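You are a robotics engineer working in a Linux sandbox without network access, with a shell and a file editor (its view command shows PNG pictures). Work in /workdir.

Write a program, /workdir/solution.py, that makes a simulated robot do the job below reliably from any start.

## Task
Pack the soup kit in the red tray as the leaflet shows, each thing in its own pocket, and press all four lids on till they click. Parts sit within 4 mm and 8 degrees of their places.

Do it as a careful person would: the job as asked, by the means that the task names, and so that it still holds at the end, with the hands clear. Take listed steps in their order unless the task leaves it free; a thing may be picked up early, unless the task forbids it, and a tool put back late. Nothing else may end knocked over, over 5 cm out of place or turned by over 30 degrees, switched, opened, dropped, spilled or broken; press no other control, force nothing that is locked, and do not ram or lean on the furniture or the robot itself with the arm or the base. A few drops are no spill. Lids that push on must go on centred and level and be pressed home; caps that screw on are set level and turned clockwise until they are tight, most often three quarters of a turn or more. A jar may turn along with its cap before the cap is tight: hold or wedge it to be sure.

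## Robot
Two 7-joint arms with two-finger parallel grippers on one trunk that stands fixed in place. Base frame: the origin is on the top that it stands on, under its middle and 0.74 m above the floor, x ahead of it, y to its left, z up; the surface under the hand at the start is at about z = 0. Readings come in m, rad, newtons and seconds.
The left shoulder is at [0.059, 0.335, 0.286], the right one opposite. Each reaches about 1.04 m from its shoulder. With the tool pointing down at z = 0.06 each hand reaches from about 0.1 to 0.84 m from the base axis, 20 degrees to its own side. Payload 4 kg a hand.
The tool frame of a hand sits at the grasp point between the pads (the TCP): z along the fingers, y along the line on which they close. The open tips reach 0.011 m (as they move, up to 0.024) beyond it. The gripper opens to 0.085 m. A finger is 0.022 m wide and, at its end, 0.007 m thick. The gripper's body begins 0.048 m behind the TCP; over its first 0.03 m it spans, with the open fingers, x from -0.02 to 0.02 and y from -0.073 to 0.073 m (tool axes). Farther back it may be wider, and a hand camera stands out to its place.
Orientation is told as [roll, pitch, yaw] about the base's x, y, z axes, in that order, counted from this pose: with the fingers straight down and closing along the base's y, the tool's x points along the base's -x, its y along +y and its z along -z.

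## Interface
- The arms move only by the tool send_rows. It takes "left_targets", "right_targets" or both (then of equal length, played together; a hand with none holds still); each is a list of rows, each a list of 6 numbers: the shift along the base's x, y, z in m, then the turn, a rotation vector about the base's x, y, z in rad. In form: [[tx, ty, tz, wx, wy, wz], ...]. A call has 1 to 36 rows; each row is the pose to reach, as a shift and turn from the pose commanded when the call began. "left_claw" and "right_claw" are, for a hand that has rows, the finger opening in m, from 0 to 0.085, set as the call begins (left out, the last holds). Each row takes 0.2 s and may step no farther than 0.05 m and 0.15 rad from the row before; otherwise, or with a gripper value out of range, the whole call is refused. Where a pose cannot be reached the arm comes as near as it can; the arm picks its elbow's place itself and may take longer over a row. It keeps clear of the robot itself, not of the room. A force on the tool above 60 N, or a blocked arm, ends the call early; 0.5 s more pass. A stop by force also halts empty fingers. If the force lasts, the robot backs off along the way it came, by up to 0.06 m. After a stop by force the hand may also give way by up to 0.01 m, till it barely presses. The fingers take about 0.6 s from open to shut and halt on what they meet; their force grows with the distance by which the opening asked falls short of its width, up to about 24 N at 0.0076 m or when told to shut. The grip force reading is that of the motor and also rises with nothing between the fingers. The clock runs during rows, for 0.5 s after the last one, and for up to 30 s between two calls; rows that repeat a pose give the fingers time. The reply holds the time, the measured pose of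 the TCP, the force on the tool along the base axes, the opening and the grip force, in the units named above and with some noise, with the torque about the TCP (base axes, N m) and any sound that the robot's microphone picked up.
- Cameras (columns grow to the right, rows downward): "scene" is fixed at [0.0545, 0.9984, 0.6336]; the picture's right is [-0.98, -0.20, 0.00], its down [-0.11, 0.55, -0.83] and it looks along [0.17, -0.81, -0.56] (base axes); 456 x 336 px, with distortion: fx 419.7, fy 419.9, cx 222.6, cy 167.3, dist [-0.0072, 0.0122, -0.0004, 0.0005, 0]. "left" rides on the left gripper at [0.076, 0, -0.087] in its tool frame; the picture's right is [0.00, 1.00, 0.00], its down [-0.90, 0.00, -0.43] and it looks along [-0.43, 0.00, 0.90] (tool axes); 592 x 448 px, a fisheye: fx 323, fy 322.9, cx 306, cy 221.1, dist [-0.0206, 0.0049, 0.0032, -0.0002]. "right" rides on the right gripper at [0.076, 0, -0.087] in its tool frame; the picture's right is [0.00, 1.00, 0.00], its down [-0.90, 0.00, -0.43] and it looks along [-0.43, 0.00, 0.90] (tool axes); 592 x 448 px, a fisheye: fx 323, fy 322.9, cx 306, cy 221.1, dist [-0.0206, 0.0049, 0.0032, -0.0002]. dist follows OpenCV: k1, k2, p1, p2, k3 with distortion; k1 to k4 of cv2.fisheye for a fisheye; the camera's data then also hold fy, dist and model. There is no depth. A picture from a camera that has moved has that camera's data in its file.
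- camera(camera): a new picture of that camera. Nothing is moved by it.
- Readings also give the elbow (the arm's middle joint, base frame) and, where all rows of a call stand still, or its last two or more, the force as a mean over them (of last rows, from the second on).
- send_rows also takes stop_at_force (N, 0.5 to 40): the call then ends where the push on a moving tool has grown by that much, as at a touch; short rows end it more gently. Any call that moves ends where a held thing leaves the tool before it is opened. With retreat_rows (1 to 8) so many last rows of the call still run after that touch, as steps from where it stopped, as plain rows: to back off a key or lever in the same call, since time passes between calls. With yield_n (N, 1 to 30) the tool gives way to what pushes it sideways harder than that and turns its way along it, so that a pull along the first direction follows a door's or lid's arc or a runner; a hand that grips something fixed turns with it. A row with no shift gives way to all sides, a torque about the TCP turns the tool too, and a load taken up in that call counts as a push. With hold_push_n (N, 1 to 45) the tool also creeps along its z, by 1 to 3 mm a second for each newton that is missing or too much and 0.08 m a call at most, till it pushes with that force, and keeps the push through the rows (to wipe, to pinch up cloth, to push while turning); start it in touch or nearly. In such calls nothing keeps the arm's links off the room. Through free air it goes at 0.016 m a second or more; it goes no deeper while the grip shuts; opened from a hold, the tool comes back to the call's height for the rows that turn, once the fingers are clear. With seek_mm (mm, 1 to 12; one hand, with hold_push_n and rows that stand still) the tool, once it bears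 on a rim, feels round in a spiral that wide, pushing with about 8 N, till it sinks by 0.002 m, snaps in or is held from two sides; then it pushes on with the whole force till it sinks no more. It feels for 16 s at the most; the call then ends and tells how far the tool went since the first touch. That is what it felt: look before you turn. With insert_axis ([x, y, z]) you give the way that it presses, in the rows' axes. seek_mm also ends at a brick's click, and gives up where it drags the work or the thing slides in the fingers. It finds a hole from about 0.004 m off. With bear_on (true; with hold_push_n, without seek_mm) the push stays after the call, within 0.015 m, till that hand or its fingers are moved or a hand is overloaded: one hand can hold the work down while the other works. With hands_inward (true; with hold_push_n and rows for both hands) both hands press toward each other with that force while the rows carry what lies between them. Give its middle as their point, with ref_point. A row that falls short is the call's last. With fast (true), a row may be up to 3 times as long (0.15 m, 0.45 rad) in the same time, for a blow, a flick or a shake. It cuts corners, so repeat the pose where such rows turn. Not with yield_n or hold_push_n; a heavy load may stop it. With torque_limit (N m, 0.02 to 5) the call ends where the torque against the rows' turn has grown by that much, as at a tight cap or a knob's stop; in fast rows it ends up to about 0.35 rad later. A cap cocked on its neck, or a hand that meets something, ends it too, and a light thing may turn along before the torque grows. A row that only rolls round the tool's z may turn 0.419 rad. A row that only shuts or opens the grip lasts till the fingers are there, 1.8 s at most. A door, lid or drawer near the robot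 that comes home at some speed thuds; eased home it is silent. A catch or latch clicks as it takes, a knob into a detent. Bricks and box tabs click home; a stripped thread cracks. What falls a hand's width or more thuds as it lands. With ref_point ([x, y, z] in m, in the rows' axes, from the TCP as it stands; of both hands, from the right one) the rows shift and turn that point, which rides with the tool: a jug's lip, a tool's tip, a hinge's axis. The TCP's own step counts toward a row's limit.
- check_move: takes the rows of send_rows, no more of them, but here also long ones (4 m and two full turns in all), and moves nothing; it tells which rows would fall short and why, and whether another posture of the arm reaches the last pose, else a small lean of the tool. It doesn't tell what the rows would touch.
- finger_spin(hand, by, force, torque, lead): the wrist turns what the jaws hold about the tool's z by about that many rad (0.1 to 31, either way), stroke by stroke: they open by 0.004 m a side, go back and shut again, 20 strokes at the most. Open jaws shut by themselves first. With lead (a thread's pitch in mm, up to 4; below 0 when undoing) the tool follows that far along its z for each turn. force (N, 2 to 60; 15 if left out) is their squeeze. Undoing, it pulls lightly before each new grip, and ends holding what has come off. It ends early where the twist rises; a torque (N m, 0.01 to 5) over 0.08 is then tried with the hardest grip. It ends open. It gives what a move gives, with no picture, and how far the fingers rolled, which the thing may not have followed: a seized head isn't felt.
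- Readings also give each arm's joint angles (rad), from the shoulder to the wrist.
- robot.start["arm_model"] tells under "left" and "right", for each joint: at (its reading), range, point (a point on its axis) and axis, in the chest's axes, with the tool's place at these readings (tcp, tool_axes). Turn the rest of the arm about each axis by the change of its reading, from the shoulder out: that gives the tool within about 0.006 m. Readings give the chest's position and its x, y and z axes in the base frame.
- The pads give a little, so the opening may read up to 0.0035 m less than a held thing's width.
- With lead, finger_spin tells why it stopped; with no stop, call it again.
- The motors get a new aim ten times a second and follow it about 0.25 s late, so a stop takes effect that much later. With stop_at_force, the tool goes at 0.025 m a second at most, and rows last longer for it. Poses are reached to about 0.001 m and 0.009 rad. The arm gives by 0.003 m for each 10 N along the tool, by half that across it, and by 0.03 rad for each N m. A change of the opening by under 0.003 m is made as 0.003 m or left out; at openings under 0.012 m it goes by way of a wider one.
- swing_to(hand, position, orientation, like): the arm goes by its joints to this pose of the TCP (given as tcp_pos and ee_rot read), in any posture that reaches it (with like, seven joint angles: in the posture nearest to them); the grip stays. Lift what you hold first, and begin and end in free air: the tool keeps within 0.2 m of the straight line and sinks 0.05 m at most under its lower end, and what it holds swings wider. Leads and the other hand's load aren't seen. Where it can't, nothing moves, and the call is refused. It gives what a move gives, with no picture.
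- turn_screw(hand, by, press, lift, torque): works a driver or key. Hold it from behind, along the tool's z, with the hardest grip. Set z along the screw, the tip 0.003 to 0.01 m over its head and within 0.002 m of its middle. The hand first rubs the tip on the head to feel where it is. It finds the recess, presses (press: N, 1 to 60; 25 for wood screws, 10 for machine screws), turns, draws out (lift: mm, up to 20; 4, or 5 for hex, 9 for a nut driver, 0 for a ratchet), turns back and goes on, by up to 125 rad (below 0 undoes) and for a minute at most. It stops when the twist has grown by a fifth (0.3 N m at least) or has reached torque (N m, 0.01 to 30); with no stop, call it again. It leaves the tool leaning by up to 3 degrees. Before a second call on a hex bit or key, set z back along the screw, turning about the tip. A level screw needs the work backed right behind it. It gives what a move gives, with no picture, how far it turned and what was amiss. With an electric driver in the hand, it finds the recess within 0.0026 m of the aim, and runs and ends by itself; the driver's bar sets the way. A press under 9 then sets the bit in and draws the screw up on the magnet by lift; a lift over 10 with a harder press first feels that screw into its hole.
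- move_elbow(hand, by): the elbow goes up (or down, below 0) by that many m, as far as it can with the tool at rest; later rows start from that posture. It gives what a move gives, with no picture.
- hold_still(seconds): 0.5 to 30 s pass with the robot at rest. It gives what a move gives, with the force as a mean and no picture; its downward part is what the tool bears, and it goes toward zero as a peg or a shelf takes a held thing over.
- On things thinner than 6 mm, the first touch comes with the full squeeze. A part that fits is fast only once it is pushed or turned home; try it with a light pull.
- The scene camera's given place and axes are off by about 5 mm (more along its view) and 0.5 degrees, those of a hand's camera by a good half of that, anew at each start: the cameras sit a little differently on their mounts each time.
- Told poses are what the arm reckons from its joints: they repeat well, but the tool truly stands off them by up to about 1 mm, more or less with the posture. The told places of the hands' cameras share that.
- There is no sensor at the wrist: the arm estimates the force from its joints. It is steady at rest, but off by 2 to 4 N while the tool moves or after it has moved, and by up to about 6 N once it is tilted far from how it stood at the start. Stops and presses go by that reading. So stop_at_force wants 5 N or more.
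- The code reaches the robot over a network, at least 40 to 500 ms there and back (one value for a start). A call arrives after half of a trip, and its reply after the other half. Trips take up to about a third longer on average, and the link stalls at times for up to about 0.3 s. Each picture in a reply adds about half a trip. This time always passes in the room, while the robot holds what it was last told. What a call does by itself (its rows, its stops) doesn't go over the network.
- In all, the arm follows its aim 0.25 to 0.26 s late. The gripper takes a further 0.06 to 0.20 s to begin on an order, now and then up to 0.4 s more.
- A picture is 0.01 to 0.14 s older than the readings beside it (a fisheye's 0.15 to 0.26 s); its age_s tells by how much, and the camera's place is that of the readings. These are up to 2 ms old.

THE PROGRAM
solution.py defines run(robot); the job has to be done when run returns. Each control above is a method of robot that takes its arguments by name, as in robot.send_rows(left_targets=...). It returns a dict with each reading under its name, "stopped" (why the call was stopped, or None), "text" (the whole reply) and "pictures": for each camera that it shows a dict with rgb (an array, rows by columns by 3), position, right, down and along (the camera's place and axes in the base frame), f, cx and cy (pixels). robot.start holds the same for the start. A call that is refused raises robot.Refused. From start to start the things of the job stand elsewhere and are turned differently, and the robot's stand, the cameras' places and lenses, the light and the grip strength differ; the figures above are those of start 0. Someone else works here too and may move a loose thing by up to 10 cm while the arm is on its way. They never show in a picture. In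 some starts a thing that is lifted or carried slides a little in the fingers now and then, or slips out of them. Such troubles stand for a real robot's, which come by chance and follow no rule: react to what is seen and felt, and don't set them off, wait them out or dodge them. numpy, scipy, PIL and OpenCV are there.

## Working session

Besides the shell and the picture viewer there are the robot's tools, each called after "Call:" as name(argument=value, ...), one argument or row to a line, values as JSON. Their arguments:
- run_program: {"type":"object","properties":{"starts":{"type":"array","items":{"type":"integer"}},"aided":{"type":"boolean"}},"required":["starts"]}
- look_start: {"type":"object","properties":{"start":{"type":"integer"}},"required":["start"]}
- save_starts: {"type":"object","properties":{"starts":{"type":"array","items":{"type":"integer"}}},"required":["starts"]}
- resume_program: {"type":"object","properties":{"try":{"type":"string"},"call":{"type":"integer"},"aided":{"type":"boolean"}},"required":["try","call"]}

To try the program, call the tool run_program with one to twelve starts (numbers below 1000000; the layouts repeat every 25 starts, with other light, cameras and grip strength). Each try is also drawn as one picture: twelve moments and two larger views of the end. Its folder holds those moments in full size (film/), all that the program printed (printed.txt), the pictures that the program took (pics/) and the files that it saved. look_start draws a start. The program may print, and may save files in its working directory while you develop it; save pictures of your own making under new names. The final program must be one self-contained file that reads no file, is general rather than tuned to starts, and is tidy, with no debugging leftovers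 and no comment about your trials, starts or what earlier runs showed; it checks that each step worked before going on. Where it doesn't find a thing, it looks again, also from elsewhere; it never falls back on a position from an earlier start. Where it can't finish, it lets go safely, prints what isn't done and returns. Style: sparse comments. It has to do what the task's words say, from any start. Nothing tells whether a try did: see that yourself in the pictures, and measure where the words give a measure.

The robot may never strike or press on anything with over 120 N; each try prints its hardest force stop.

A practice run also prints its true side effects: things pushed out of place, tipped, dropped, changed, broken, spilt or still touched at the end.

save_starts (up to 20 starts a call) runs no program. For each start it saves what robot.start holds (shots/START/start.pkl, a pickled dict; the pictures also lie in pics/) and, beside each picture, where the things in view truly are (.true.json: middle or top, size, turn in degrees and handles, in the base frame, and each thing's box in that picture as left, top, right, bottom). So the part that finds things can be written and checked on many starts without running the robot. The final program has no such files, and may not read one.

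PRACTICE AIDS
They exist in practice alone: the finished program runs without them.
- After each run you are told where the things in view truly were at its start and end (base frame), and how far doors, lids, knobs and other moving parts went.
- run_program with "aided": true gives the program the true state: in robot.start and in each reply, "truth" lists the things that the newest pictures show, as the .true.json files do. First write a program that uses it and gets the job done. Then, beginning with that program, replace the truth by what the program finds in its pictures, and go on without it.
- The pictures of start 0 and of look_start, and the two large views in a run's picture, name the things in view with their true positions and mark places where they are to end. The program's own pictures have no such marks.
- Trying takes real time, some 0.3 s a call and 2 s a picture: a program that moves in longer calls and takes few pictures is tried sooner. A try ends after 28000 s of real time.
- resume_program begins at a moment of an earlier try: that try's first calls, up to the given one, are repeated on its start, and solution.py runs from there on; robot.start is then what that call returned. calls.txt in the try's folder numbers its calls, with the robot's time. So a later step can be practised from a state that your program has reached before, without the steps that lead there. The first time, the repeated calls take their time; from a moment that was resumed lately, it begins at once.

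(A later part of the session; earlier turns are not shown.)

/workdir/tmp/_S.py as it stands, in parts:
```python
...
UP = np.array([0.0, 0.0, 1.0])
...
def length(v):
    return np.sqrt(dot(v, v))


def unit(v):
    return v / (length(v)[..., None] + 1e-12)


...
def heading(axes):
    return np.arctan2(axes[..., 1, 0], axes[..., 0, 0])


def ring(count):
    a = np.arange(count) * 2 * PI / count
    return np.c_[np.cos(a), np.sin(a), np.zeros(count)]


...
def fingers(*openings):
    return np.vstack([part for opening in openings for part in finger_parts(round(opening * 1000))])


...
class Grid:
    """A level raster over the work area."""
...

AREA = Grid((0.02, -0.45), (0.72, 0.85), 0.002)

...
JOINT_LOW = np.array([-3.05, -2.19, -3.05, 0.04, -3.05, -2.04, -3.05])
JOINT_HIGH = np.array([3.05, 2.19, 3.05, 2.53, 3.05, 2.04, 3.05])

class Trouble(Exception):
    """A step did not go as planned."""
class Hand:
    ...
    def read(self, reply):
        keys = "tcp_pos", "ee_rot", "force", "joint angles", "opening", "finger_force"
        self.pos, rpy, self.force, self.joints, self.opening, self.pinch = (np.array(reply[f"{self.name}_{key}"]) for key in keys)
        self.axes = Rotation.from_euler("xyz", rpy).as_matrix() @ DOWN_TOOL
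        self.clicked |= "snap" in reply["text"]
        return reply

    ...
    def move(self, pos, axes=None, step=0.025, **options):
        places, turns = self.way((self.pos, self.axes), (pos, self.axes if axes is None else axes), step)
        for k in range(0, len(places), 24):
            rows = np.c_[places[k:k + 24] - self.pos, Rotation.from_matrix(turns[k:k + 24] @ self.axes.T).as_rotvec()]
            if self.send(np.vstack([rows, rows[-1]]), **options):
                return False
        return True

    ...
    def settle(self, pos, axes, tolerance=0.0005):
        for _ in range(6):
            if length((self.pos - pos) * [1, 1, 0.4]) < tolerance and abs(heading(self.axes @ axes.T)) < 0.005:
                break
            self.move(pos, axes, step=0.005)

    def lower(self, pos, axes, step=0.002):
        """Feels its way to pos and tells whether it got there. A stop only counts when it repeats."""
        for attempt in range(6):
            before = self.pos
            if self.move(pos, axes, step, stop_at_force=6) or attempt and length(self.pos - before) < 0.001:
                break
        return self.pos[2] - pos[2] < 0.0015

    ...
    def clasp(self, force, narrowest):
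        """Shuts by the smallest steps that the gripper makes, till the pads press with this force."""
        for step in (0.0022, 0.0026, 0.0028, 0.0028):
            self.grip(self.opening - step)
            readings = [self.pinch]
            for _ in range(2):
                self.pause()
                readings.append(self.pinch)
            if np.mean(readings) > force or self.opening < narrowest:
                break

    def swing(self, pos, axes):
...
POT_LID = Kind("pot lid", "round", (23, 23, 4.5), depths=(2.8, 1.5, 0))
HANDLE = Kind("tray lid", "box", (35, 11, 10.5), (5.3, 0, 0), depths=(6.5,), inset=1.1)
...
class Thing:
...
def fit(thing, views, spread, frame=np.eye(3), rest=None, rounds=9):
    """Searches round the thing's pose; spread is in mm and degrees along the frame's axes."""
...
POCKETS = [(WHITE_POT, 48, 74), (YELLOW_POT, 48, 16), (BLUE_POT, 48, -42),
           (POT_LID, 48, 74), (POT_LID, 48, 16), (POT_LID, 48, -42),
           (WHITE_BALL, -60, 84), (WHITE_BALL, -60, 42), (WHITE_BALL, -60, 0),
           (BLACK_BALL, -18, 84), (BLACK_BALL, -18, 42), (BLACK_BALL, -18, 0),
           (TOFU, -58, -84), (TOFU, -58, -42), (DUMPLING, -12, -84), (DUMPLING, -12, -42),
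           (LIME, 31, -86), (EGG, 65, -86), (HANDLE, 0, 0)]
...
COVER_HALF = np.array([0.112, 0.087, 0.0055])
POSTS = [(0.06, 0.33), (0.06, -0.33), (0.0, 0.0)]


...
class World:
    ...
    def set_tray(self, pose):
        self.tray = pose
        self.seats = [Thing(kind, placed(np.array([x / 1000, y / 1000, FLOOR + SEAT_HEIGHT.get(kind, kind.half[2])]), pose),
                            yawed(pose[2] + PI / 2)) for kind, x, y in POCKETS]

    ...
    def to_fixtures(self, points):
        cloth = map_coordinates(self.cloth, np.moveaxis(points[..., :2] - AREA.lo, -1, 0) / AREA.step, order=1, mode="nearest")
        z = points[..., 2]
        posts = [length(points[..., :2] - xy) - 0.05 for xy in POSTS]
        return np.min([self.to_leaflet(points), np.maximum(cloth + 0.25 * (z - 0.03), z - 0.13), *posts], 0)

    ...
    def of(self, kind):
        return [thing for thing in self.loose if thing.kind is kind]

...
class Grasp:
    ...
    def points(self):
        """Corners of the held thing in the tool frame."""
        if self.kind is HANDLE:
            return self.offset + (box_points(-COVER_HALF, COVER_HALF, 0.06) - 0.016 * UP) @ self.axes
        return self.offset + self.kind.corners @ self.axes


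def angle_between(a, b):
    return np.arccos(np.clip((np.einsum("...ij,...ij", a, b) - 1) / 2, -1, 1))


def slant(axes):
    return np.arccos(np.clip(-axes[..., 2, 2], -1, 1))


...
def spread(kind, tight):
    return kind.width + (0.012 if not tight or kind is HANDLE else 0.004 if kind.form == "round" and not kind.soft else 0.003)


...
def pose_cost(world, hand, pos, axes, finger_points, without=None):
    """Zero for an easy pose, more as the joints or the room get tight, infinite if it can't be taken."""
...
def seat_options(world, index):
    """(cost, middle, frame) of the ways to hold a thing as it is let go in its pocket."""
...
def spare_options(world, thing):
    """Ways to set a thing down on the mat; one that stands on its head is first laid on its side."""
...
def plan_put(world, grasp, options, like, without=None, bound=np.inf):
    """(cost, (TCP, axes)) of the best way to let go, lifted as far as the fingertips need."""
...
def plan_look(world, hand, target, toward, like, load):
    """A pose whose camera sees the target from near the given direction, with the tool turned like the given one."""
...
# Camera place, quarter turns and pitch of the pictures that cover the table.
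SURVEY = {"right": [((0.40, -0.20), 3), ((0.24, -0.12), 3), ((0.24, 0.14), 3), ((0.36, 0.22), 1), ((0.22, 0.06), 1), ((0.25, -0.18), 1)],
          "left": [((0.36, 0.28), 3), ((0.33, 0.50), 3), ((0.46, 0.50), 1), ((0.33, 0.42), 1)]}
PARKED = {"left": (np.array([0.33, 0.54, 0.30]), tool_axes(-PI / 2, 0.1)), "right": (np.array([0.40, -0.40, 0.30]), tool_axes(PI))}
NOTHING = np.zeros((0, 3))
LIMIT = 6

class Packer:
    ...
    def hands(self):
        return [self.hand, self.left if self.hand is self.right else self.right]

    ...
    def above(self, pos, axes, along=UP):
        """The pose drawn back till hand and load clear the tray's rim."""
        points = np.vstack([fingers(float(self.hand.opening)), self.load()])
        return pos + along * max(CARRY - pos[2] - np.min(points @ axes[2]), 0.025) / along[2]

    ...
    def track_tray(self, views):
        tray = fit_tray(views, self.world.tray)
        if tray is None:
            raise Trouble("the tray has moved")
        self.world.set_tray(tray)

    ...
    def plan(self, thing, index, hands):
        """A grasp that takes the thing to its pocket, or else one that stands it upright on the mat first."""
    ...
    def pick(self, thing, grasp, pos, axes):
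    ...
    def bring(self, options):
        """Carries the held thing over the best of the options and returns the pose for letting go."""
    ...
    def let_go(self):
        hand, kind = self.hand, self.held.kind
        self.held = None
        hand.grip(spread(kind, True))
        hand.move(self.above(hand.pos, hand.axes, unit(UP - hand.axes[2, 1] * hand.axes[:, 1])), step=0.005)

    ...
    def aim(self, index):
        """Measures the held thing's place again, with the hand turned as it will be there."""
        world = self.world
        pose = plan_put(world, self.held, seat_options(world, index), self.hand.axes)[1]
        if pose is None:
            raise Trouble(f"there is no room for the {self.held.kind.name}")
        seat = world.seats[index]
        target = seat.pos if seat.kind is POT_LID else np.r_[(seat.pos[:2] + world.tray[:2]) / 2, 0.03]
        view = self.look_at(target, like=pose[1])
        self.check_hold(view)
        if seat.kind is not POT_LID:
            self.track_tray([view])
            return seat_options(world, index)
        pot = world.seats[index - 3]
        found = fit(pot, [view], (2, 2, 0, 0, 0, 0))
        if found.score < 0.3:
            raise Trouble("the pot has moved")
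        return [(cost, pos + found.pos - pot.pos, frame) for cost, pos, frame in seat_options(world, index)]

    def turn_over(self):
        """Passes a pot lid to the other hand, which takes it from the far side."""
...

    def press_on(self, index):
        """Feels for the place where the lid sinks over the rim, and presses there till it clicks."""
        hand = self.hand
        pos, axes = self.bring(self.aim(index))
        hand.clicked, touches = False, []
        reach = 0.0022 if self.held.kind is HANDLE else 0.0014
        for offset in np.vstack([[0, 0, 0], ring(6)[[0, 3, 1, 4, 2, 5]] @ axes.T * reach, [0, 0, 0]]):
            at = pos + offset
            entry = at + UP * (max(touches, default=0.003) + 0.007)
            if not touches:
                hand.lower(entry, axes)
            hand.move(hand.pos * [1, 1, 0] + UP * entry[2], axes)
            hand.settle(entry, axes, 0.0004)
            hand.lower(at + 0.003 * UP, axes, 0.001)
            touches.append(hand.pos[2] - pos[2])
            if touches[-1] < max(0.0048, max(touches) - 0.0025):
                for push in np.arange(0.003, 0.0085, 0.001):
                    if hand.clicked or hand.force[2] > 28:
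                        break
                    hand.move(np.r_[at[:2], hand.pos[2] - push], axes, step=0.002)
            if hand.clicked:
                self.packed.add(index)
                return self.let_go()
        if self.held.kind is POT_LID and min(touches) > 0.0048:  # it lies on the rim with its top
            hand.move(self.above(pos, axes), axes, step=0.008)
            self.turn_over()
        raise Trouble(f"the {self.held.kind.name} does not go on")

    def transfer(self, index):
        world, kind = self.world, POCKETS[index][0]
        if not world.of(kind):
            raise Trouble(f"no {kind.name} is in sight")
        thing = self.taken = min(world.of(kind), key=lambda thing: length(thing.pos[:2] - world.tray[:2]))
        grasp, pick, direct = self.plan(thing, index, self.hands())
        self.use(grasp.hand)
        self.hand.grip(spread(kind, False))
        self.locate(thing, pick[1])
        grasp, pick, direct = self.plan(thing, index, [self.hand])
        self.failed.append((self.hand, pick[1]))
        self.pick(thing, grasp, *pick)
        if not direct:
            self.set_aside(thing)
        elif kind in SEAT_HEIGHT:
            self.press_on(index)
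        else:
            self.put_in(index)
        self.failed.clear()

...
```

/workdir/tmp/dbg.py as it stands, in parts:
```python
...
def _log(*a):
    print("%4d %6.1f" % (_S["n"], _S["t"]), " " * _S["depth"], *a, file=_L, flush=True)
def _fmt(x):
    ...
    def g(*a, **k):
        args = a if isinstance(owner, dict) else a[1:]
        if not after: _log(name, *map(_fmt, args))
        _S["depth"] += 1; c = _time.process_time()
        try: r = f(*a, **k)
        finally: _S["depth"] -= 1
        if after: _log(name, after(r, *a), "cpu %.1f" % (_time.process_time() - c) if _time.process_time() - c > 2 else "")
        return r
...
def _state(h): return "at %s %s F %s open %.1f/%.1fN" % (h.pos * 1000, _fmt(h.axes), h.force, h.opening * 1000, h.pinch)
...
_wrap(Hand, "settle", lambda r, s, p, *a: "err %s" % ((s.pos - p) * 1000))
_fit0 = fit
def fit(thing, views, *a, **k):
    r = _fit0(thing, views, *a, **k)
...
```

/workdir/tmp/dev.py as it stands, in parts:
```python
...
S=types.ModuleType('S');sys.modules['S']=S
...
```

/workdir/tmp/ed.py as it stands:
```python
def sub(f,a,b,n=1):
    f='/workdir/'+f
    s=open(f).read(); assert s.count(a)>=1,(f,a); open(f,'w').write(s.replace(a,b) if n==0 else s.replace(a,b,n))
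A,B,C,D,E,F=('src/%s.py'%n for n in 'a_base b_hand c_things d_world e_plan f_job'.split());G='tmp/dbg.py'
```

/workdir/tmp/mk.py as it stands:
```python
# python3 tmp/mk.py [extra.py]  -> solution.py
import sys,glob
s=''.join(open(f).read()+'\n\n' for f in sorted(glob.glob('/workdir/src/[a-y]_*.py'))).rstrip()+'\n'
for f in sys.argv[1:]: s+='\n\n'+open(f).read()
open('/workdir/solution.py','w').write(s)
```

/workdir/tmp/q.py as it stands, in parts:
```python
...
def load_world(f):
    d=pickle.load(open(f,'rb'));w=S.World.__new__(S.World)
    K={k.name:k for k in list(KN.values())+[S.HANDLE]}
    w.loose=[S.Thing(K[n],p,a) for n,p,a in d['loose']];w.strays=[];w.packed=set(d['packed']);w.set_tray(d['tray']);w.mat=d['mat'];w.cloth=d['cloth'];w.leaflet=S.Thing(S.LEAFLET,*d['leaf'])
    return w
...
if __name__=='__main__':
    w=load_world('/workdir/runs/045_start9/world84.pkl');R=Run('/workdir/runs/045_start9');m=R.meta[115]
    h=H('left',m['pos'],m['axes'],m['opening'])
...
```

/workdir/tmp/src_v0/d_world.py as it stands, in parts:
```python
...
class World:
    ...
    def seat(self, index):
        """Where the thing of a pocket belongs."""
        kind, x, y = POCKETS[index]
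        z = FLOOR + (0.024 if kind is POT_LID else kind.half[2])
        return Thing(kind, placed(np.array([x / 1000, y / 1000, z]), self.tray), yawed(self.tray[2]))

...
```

```bash
cd /workdir/tmp && python3 - <<'E'
from ed import *
sub(A,"AREA = Grid((0.02, -0.45), (0.72, 0.85), 0.002)","AREA = Grid((0.02, -0.54), (0.72, 0.8), 0.002)")
sub(B,"JOINT_HIGH = np.array([3.05, 2.19, 3.05, 2.53,","JOINT_HIGH = np.array([3.05, 2.19, 3.05, 2.49,")
sub(B,'''            if np.mean(readings) > force or self.opening < narrowest:
                break
''','''            self.pinch = np.mean(readings)
            if self.pinch > force or self.opening < narrowest:
                break
''')
sub(D,"POSTS = [(0.06, 0.33), (0.06, -0.33), (0.0, 0.0)]","POSTS = [(0.06, 0.33), (0.06, -0.33), (0.0, 0.0)]\nBACK_WALL = 0.70")
sub(D,"np.maximum(cloth + 0.25 * (z - 0.03), z - 0.13), *posts], 0)","np.maximum(cloth + 0.25 * (z - 0.03), z - 0.13), BACK_WALL - points[..., 0], *posts], 0)")
sub(F,'''SURVEY = {"right": [((0.40, -0.20), 3), ((0.24, -0.12), 3), ((0.24, 0.14), 3), ((0.36, 0.22), 1), ((0.22, 0.06), 1), ((0.25, -0.18), 1)],
''','''SURVEY = {"right": [((0.40, -0.20), 3), ((0.24, -0.12), 3), ((0.24, 0.14), 3), ((0.36, 0.22), 1), ((0.22, 0.06), 1),
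                    ((0.25, -0.18), 1), ((0.32, -0.36), 1)],
''')
sub(F,'''        if seat.kind is not POT_LID:
            self.track_tray([view])
            return seat_options(world, index)
        pot = world.seats[index - 3]
        found = fit(pot, [view], (2, 2, 0, 0, 0, 0))
        if found.score < 0.3:
            raise Trouble("the pot has moved")
        return [(cost, pos + found.pos - pot.pos, frame) for cost, pos, frame in seat_options(world, index)]
''','''        if seat.kind is POT_LID:
            pot = fit(world.seats[index - 3], [view], (2.5, 2.5, 0, 0, 0, 0))
            if pot.score < 0.3:
                raise Trouble("the pot has moved")
            world.set_tray(world.tray + (pot.pos - seat.pos) * [1, 1, 0])
        else:
            self.track_tray([view])
        return seat_options(world, index)
''')
s=open('/workdir/'+F).read()
a=s.index('    def press_on(self, index):');b=s.index('    def transfer(self, index):')
s=s[:a]+'''    def press_on(self, index):
        """Feels for the place where the lid sinks over the rim, and presses there till it clicks."""
        hand = self.hand
        hand.clicked, touches = False, []
        reach = 0.0022 if self.held.kind is HANDLE else 0.0014
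        for way in np.vstack([ring(3), 1.5 * ring(3)]) * reach:  # feeling about can push the tray along, so aim afresh
            pos, axes = self.bring(self.aim(index))
            hand.lower(pos + UP * (max(touches, default=0.003) + 0.007), axes)
            for at in pos + np.outer([0, 1, -1], axes @ way):
                entry = at + UP * (max(touches, default=0.003) + 0.007)
                hand.move(hand.pos * [1, 1, 0] + UP * entry[2], axes)
                hand.settle(entry, axes, 0.0004)
                hand.lower(at + 0.003 * UP, axes, 0.001)
                touches.append(hand.pos[2] - pos[2])
                if touches[-1] < max(0.0048, max(touches) - 0.0025):
                    for push in np.arange(0.003, 0.0085, 0.001):
                        if hand.clicked or hand.force[2] > 28:
                            break
                        hand.move(np.r_[at[:2], hand.pos[2] - push], axes, step=0.002)
                if hand.clicked:
                    self.packed.add(index)
                    return self.let_go()
            hand.move(self.above(pos, axes), axes, step=0.008)
        if self.held.kind is POT_LID and min(touches) > 0.0048:  # it lies on the rim with its top
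            self.turn_over()
        raise Trouble(f"the {self.held.kind.name} does not go on")

'''+s[b:]
s=s.replace("LIMIT = 6","LIMIT = 12")
open('/workdir/'+F,'w').write(s)
E
cat > plan.py <<'E'
from q import *
import time
class Rob:
    start={'text':''}
    for n,p in (('left',[.33,.54,.3]),('right',[.4,-.4,.3])):
        start.update({f'{n}_tcp_pos':p,f'{n}_ee_rot':[0,0,-np.pi/2 if n=='left' else np.pi],f'{n}_force':[0,0,0],f'{n}_joint angles':[0]*7,f'{n}_opening':.05,f'{n}_finger_force':0})
def load(s):
    P=S.Packer(Rob);W=load_world(f'/workdir/tmp/world{s}.pkl');W.packed=P.packed;P.world=W;return P,W
deg=lambda a:int(round(np.degrees(a)))
if __name__=='__main__':
  verbose=sys.argv[1]=='v'
  for s in map(int,sys.argv[2:]):
    P,W=load(s);print('start',s)
    for i in range(19):
        kind=S.POCKETS[i][0];th=min(W.of(kind),key=lambda t:S.length(t.pos[:2]-W.tray[:2]))
        for k in range(3):
            t0=time.time()
            try: g,pick,direct=P.plan(th,i,P.hands())
            except S.Trouble as e: print('  FAIL',i,e,th.pos,deg(th.tilt));W.loose.remove(th);break
            P.hand=h=g.hand
            pc=S.pose_cost(W,h,*pick,S.fingers(S.spread(kind,False)),th)
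            lp=S.plan_look(W,h,th.pos,S.UP,pick[1],S.NOTHING);cam=lp[0]+lp[1]@S.CAMERA_AT
            W.loose.remove(th)
            c,put=S.plan_put(W,g,S.seat_options(W,i) if direct else S.spare_options(W,th),pick[1])
            mid=put[0]+put[1]@g.offset
            h.pos,h.axes=put[0]+S.UP*.04,put[1]
            if verbose or pc>1.5 or time.time()-t0>8 or not direct and th.tilt<.1 or S.slant(pick[1])>.3: print('  %2d %-10s'%(i,kind.name),(th.pos[:2]*1000).round(),'tilt',deg(th.tilt),h.name[0],'slant',deg(S.slant(pick[1])),'pc %.1f'%pc,'look',deg(np.arccos(S.unit(cam-th.pos)[2])),deg(S.angle_between(lp[1],pick[1])),'off',(g.offset*1000).round()[::2],'|','put' if direct else 'STAGE',((mid-(W.seats[i].pos if direct else 0))*1000).round(1),'yaw',deg(S.heading(put[1]@S.DOWN_TOOL)),'slant',deg(S.slant(put[1])),'c %.1f'%c,'t %.1f'%(time.time()-t0))
            if direct: break
            th=S.Thing(kind,mid-S.UP*.001,put[1]@g.axes.T);W.loose.append(th)
        P.packed.add(i)
E
ls world*.pkl | wc -l; (python3 plan.py q $(seq 0 12) > p1.txt 2>&1 & python3 plan.py q $(seq 13 24) > p2.txt 2>&1; wait); cat p1.txt p2.txt | cut -c1-170
```

```text
16
Traceback (most recent call last):
  File "/workdir/tmp/plan.py", line 13, in <module>
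    P,W=load(s);print('start',s)
        ~~~~^^^
  File "/workdir/tmp/plan.py", line 8, in load
    P=S.Packer(Rob);W=load_world(f'/workdir/tmp/world{s}.pkl');W.packed=P.packed;P.world=W;return P,W
                      ~~~~~~~~~~^^^^^^^^^^^^^^^^^^^^^^^^^^^^^^
  File "/workdir/tmp/q.py", line 6, in load_world
    w.loose=[S.Thing(K[n],p,a) for n,p,a in d['loose']];w.strays=[];w.packed=set(d['packed']);w.set_tray(d['tray']);w.mat=d['mat'];w.cloth=d['cloth'];w.leaflet=S.Thing(S.
                                                                                 ~^^^^^^^^^^
KeyError: 'packed'
Traceback (most recent call last):
  File "/workdir/tmp/plan.py", line 13, in <module>
    P,W=load(s);print('start',s)
        ~~~~^^^
  File "/workdir/tmp/plan.py", line 8, in load
    P=S.Packer(Rob);W=load_world(f'/workdir/tmp/world{s}.pkl');W.packed=P.packed;P.world=W;return P,W
                      ~~~~~~~~~~^^^^^^^^^^^^^^^^^^^^^^^^^^^^^^
  File "/workdir/tmp/q.py", line 4, in load_world
    d=pickle.load(open(f,'rb'));w=S.World.__new__(S.World)
                  ~~~~^^^^^^^^
FileNotFoundError: [Errno 2] No such file or directory: '/workdir/tmp/world13.pkl'
```

```bash
cd /workdir && cp -r src tmp/src_v4 && python3 - <<'E'
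import sys;sys.path.insert(0,'tmp')
from ed import *
sub(G,'_fit0 = fit\n','''_route0 = plan_route
def plan_route(world, hand, pos, axes, load):
    r = _route0(world, hand, pos, axes, load)
    pts = np.vstack([fingers(float(hand.opening))[::4], load])
    c = [pose_cost(world, hand, *p, pts) for a, b in zip(r, r[1:-1]) for p in zip(*hand.way(a, b, 0.04, 0.3))]
    if max(c[:-1], default=0) > 8: _log("ROUTE cost", np.round(c, 1), _state(hand), "to", pos * 1000, _fmt(axes))
    return r
_fit0 = fit
''')
E
python3 tmp/mk.py tmp/dbg.py && python3 -c "import ast;ast.parse(open('solution.py').read())"
```

```text
(no output)
```

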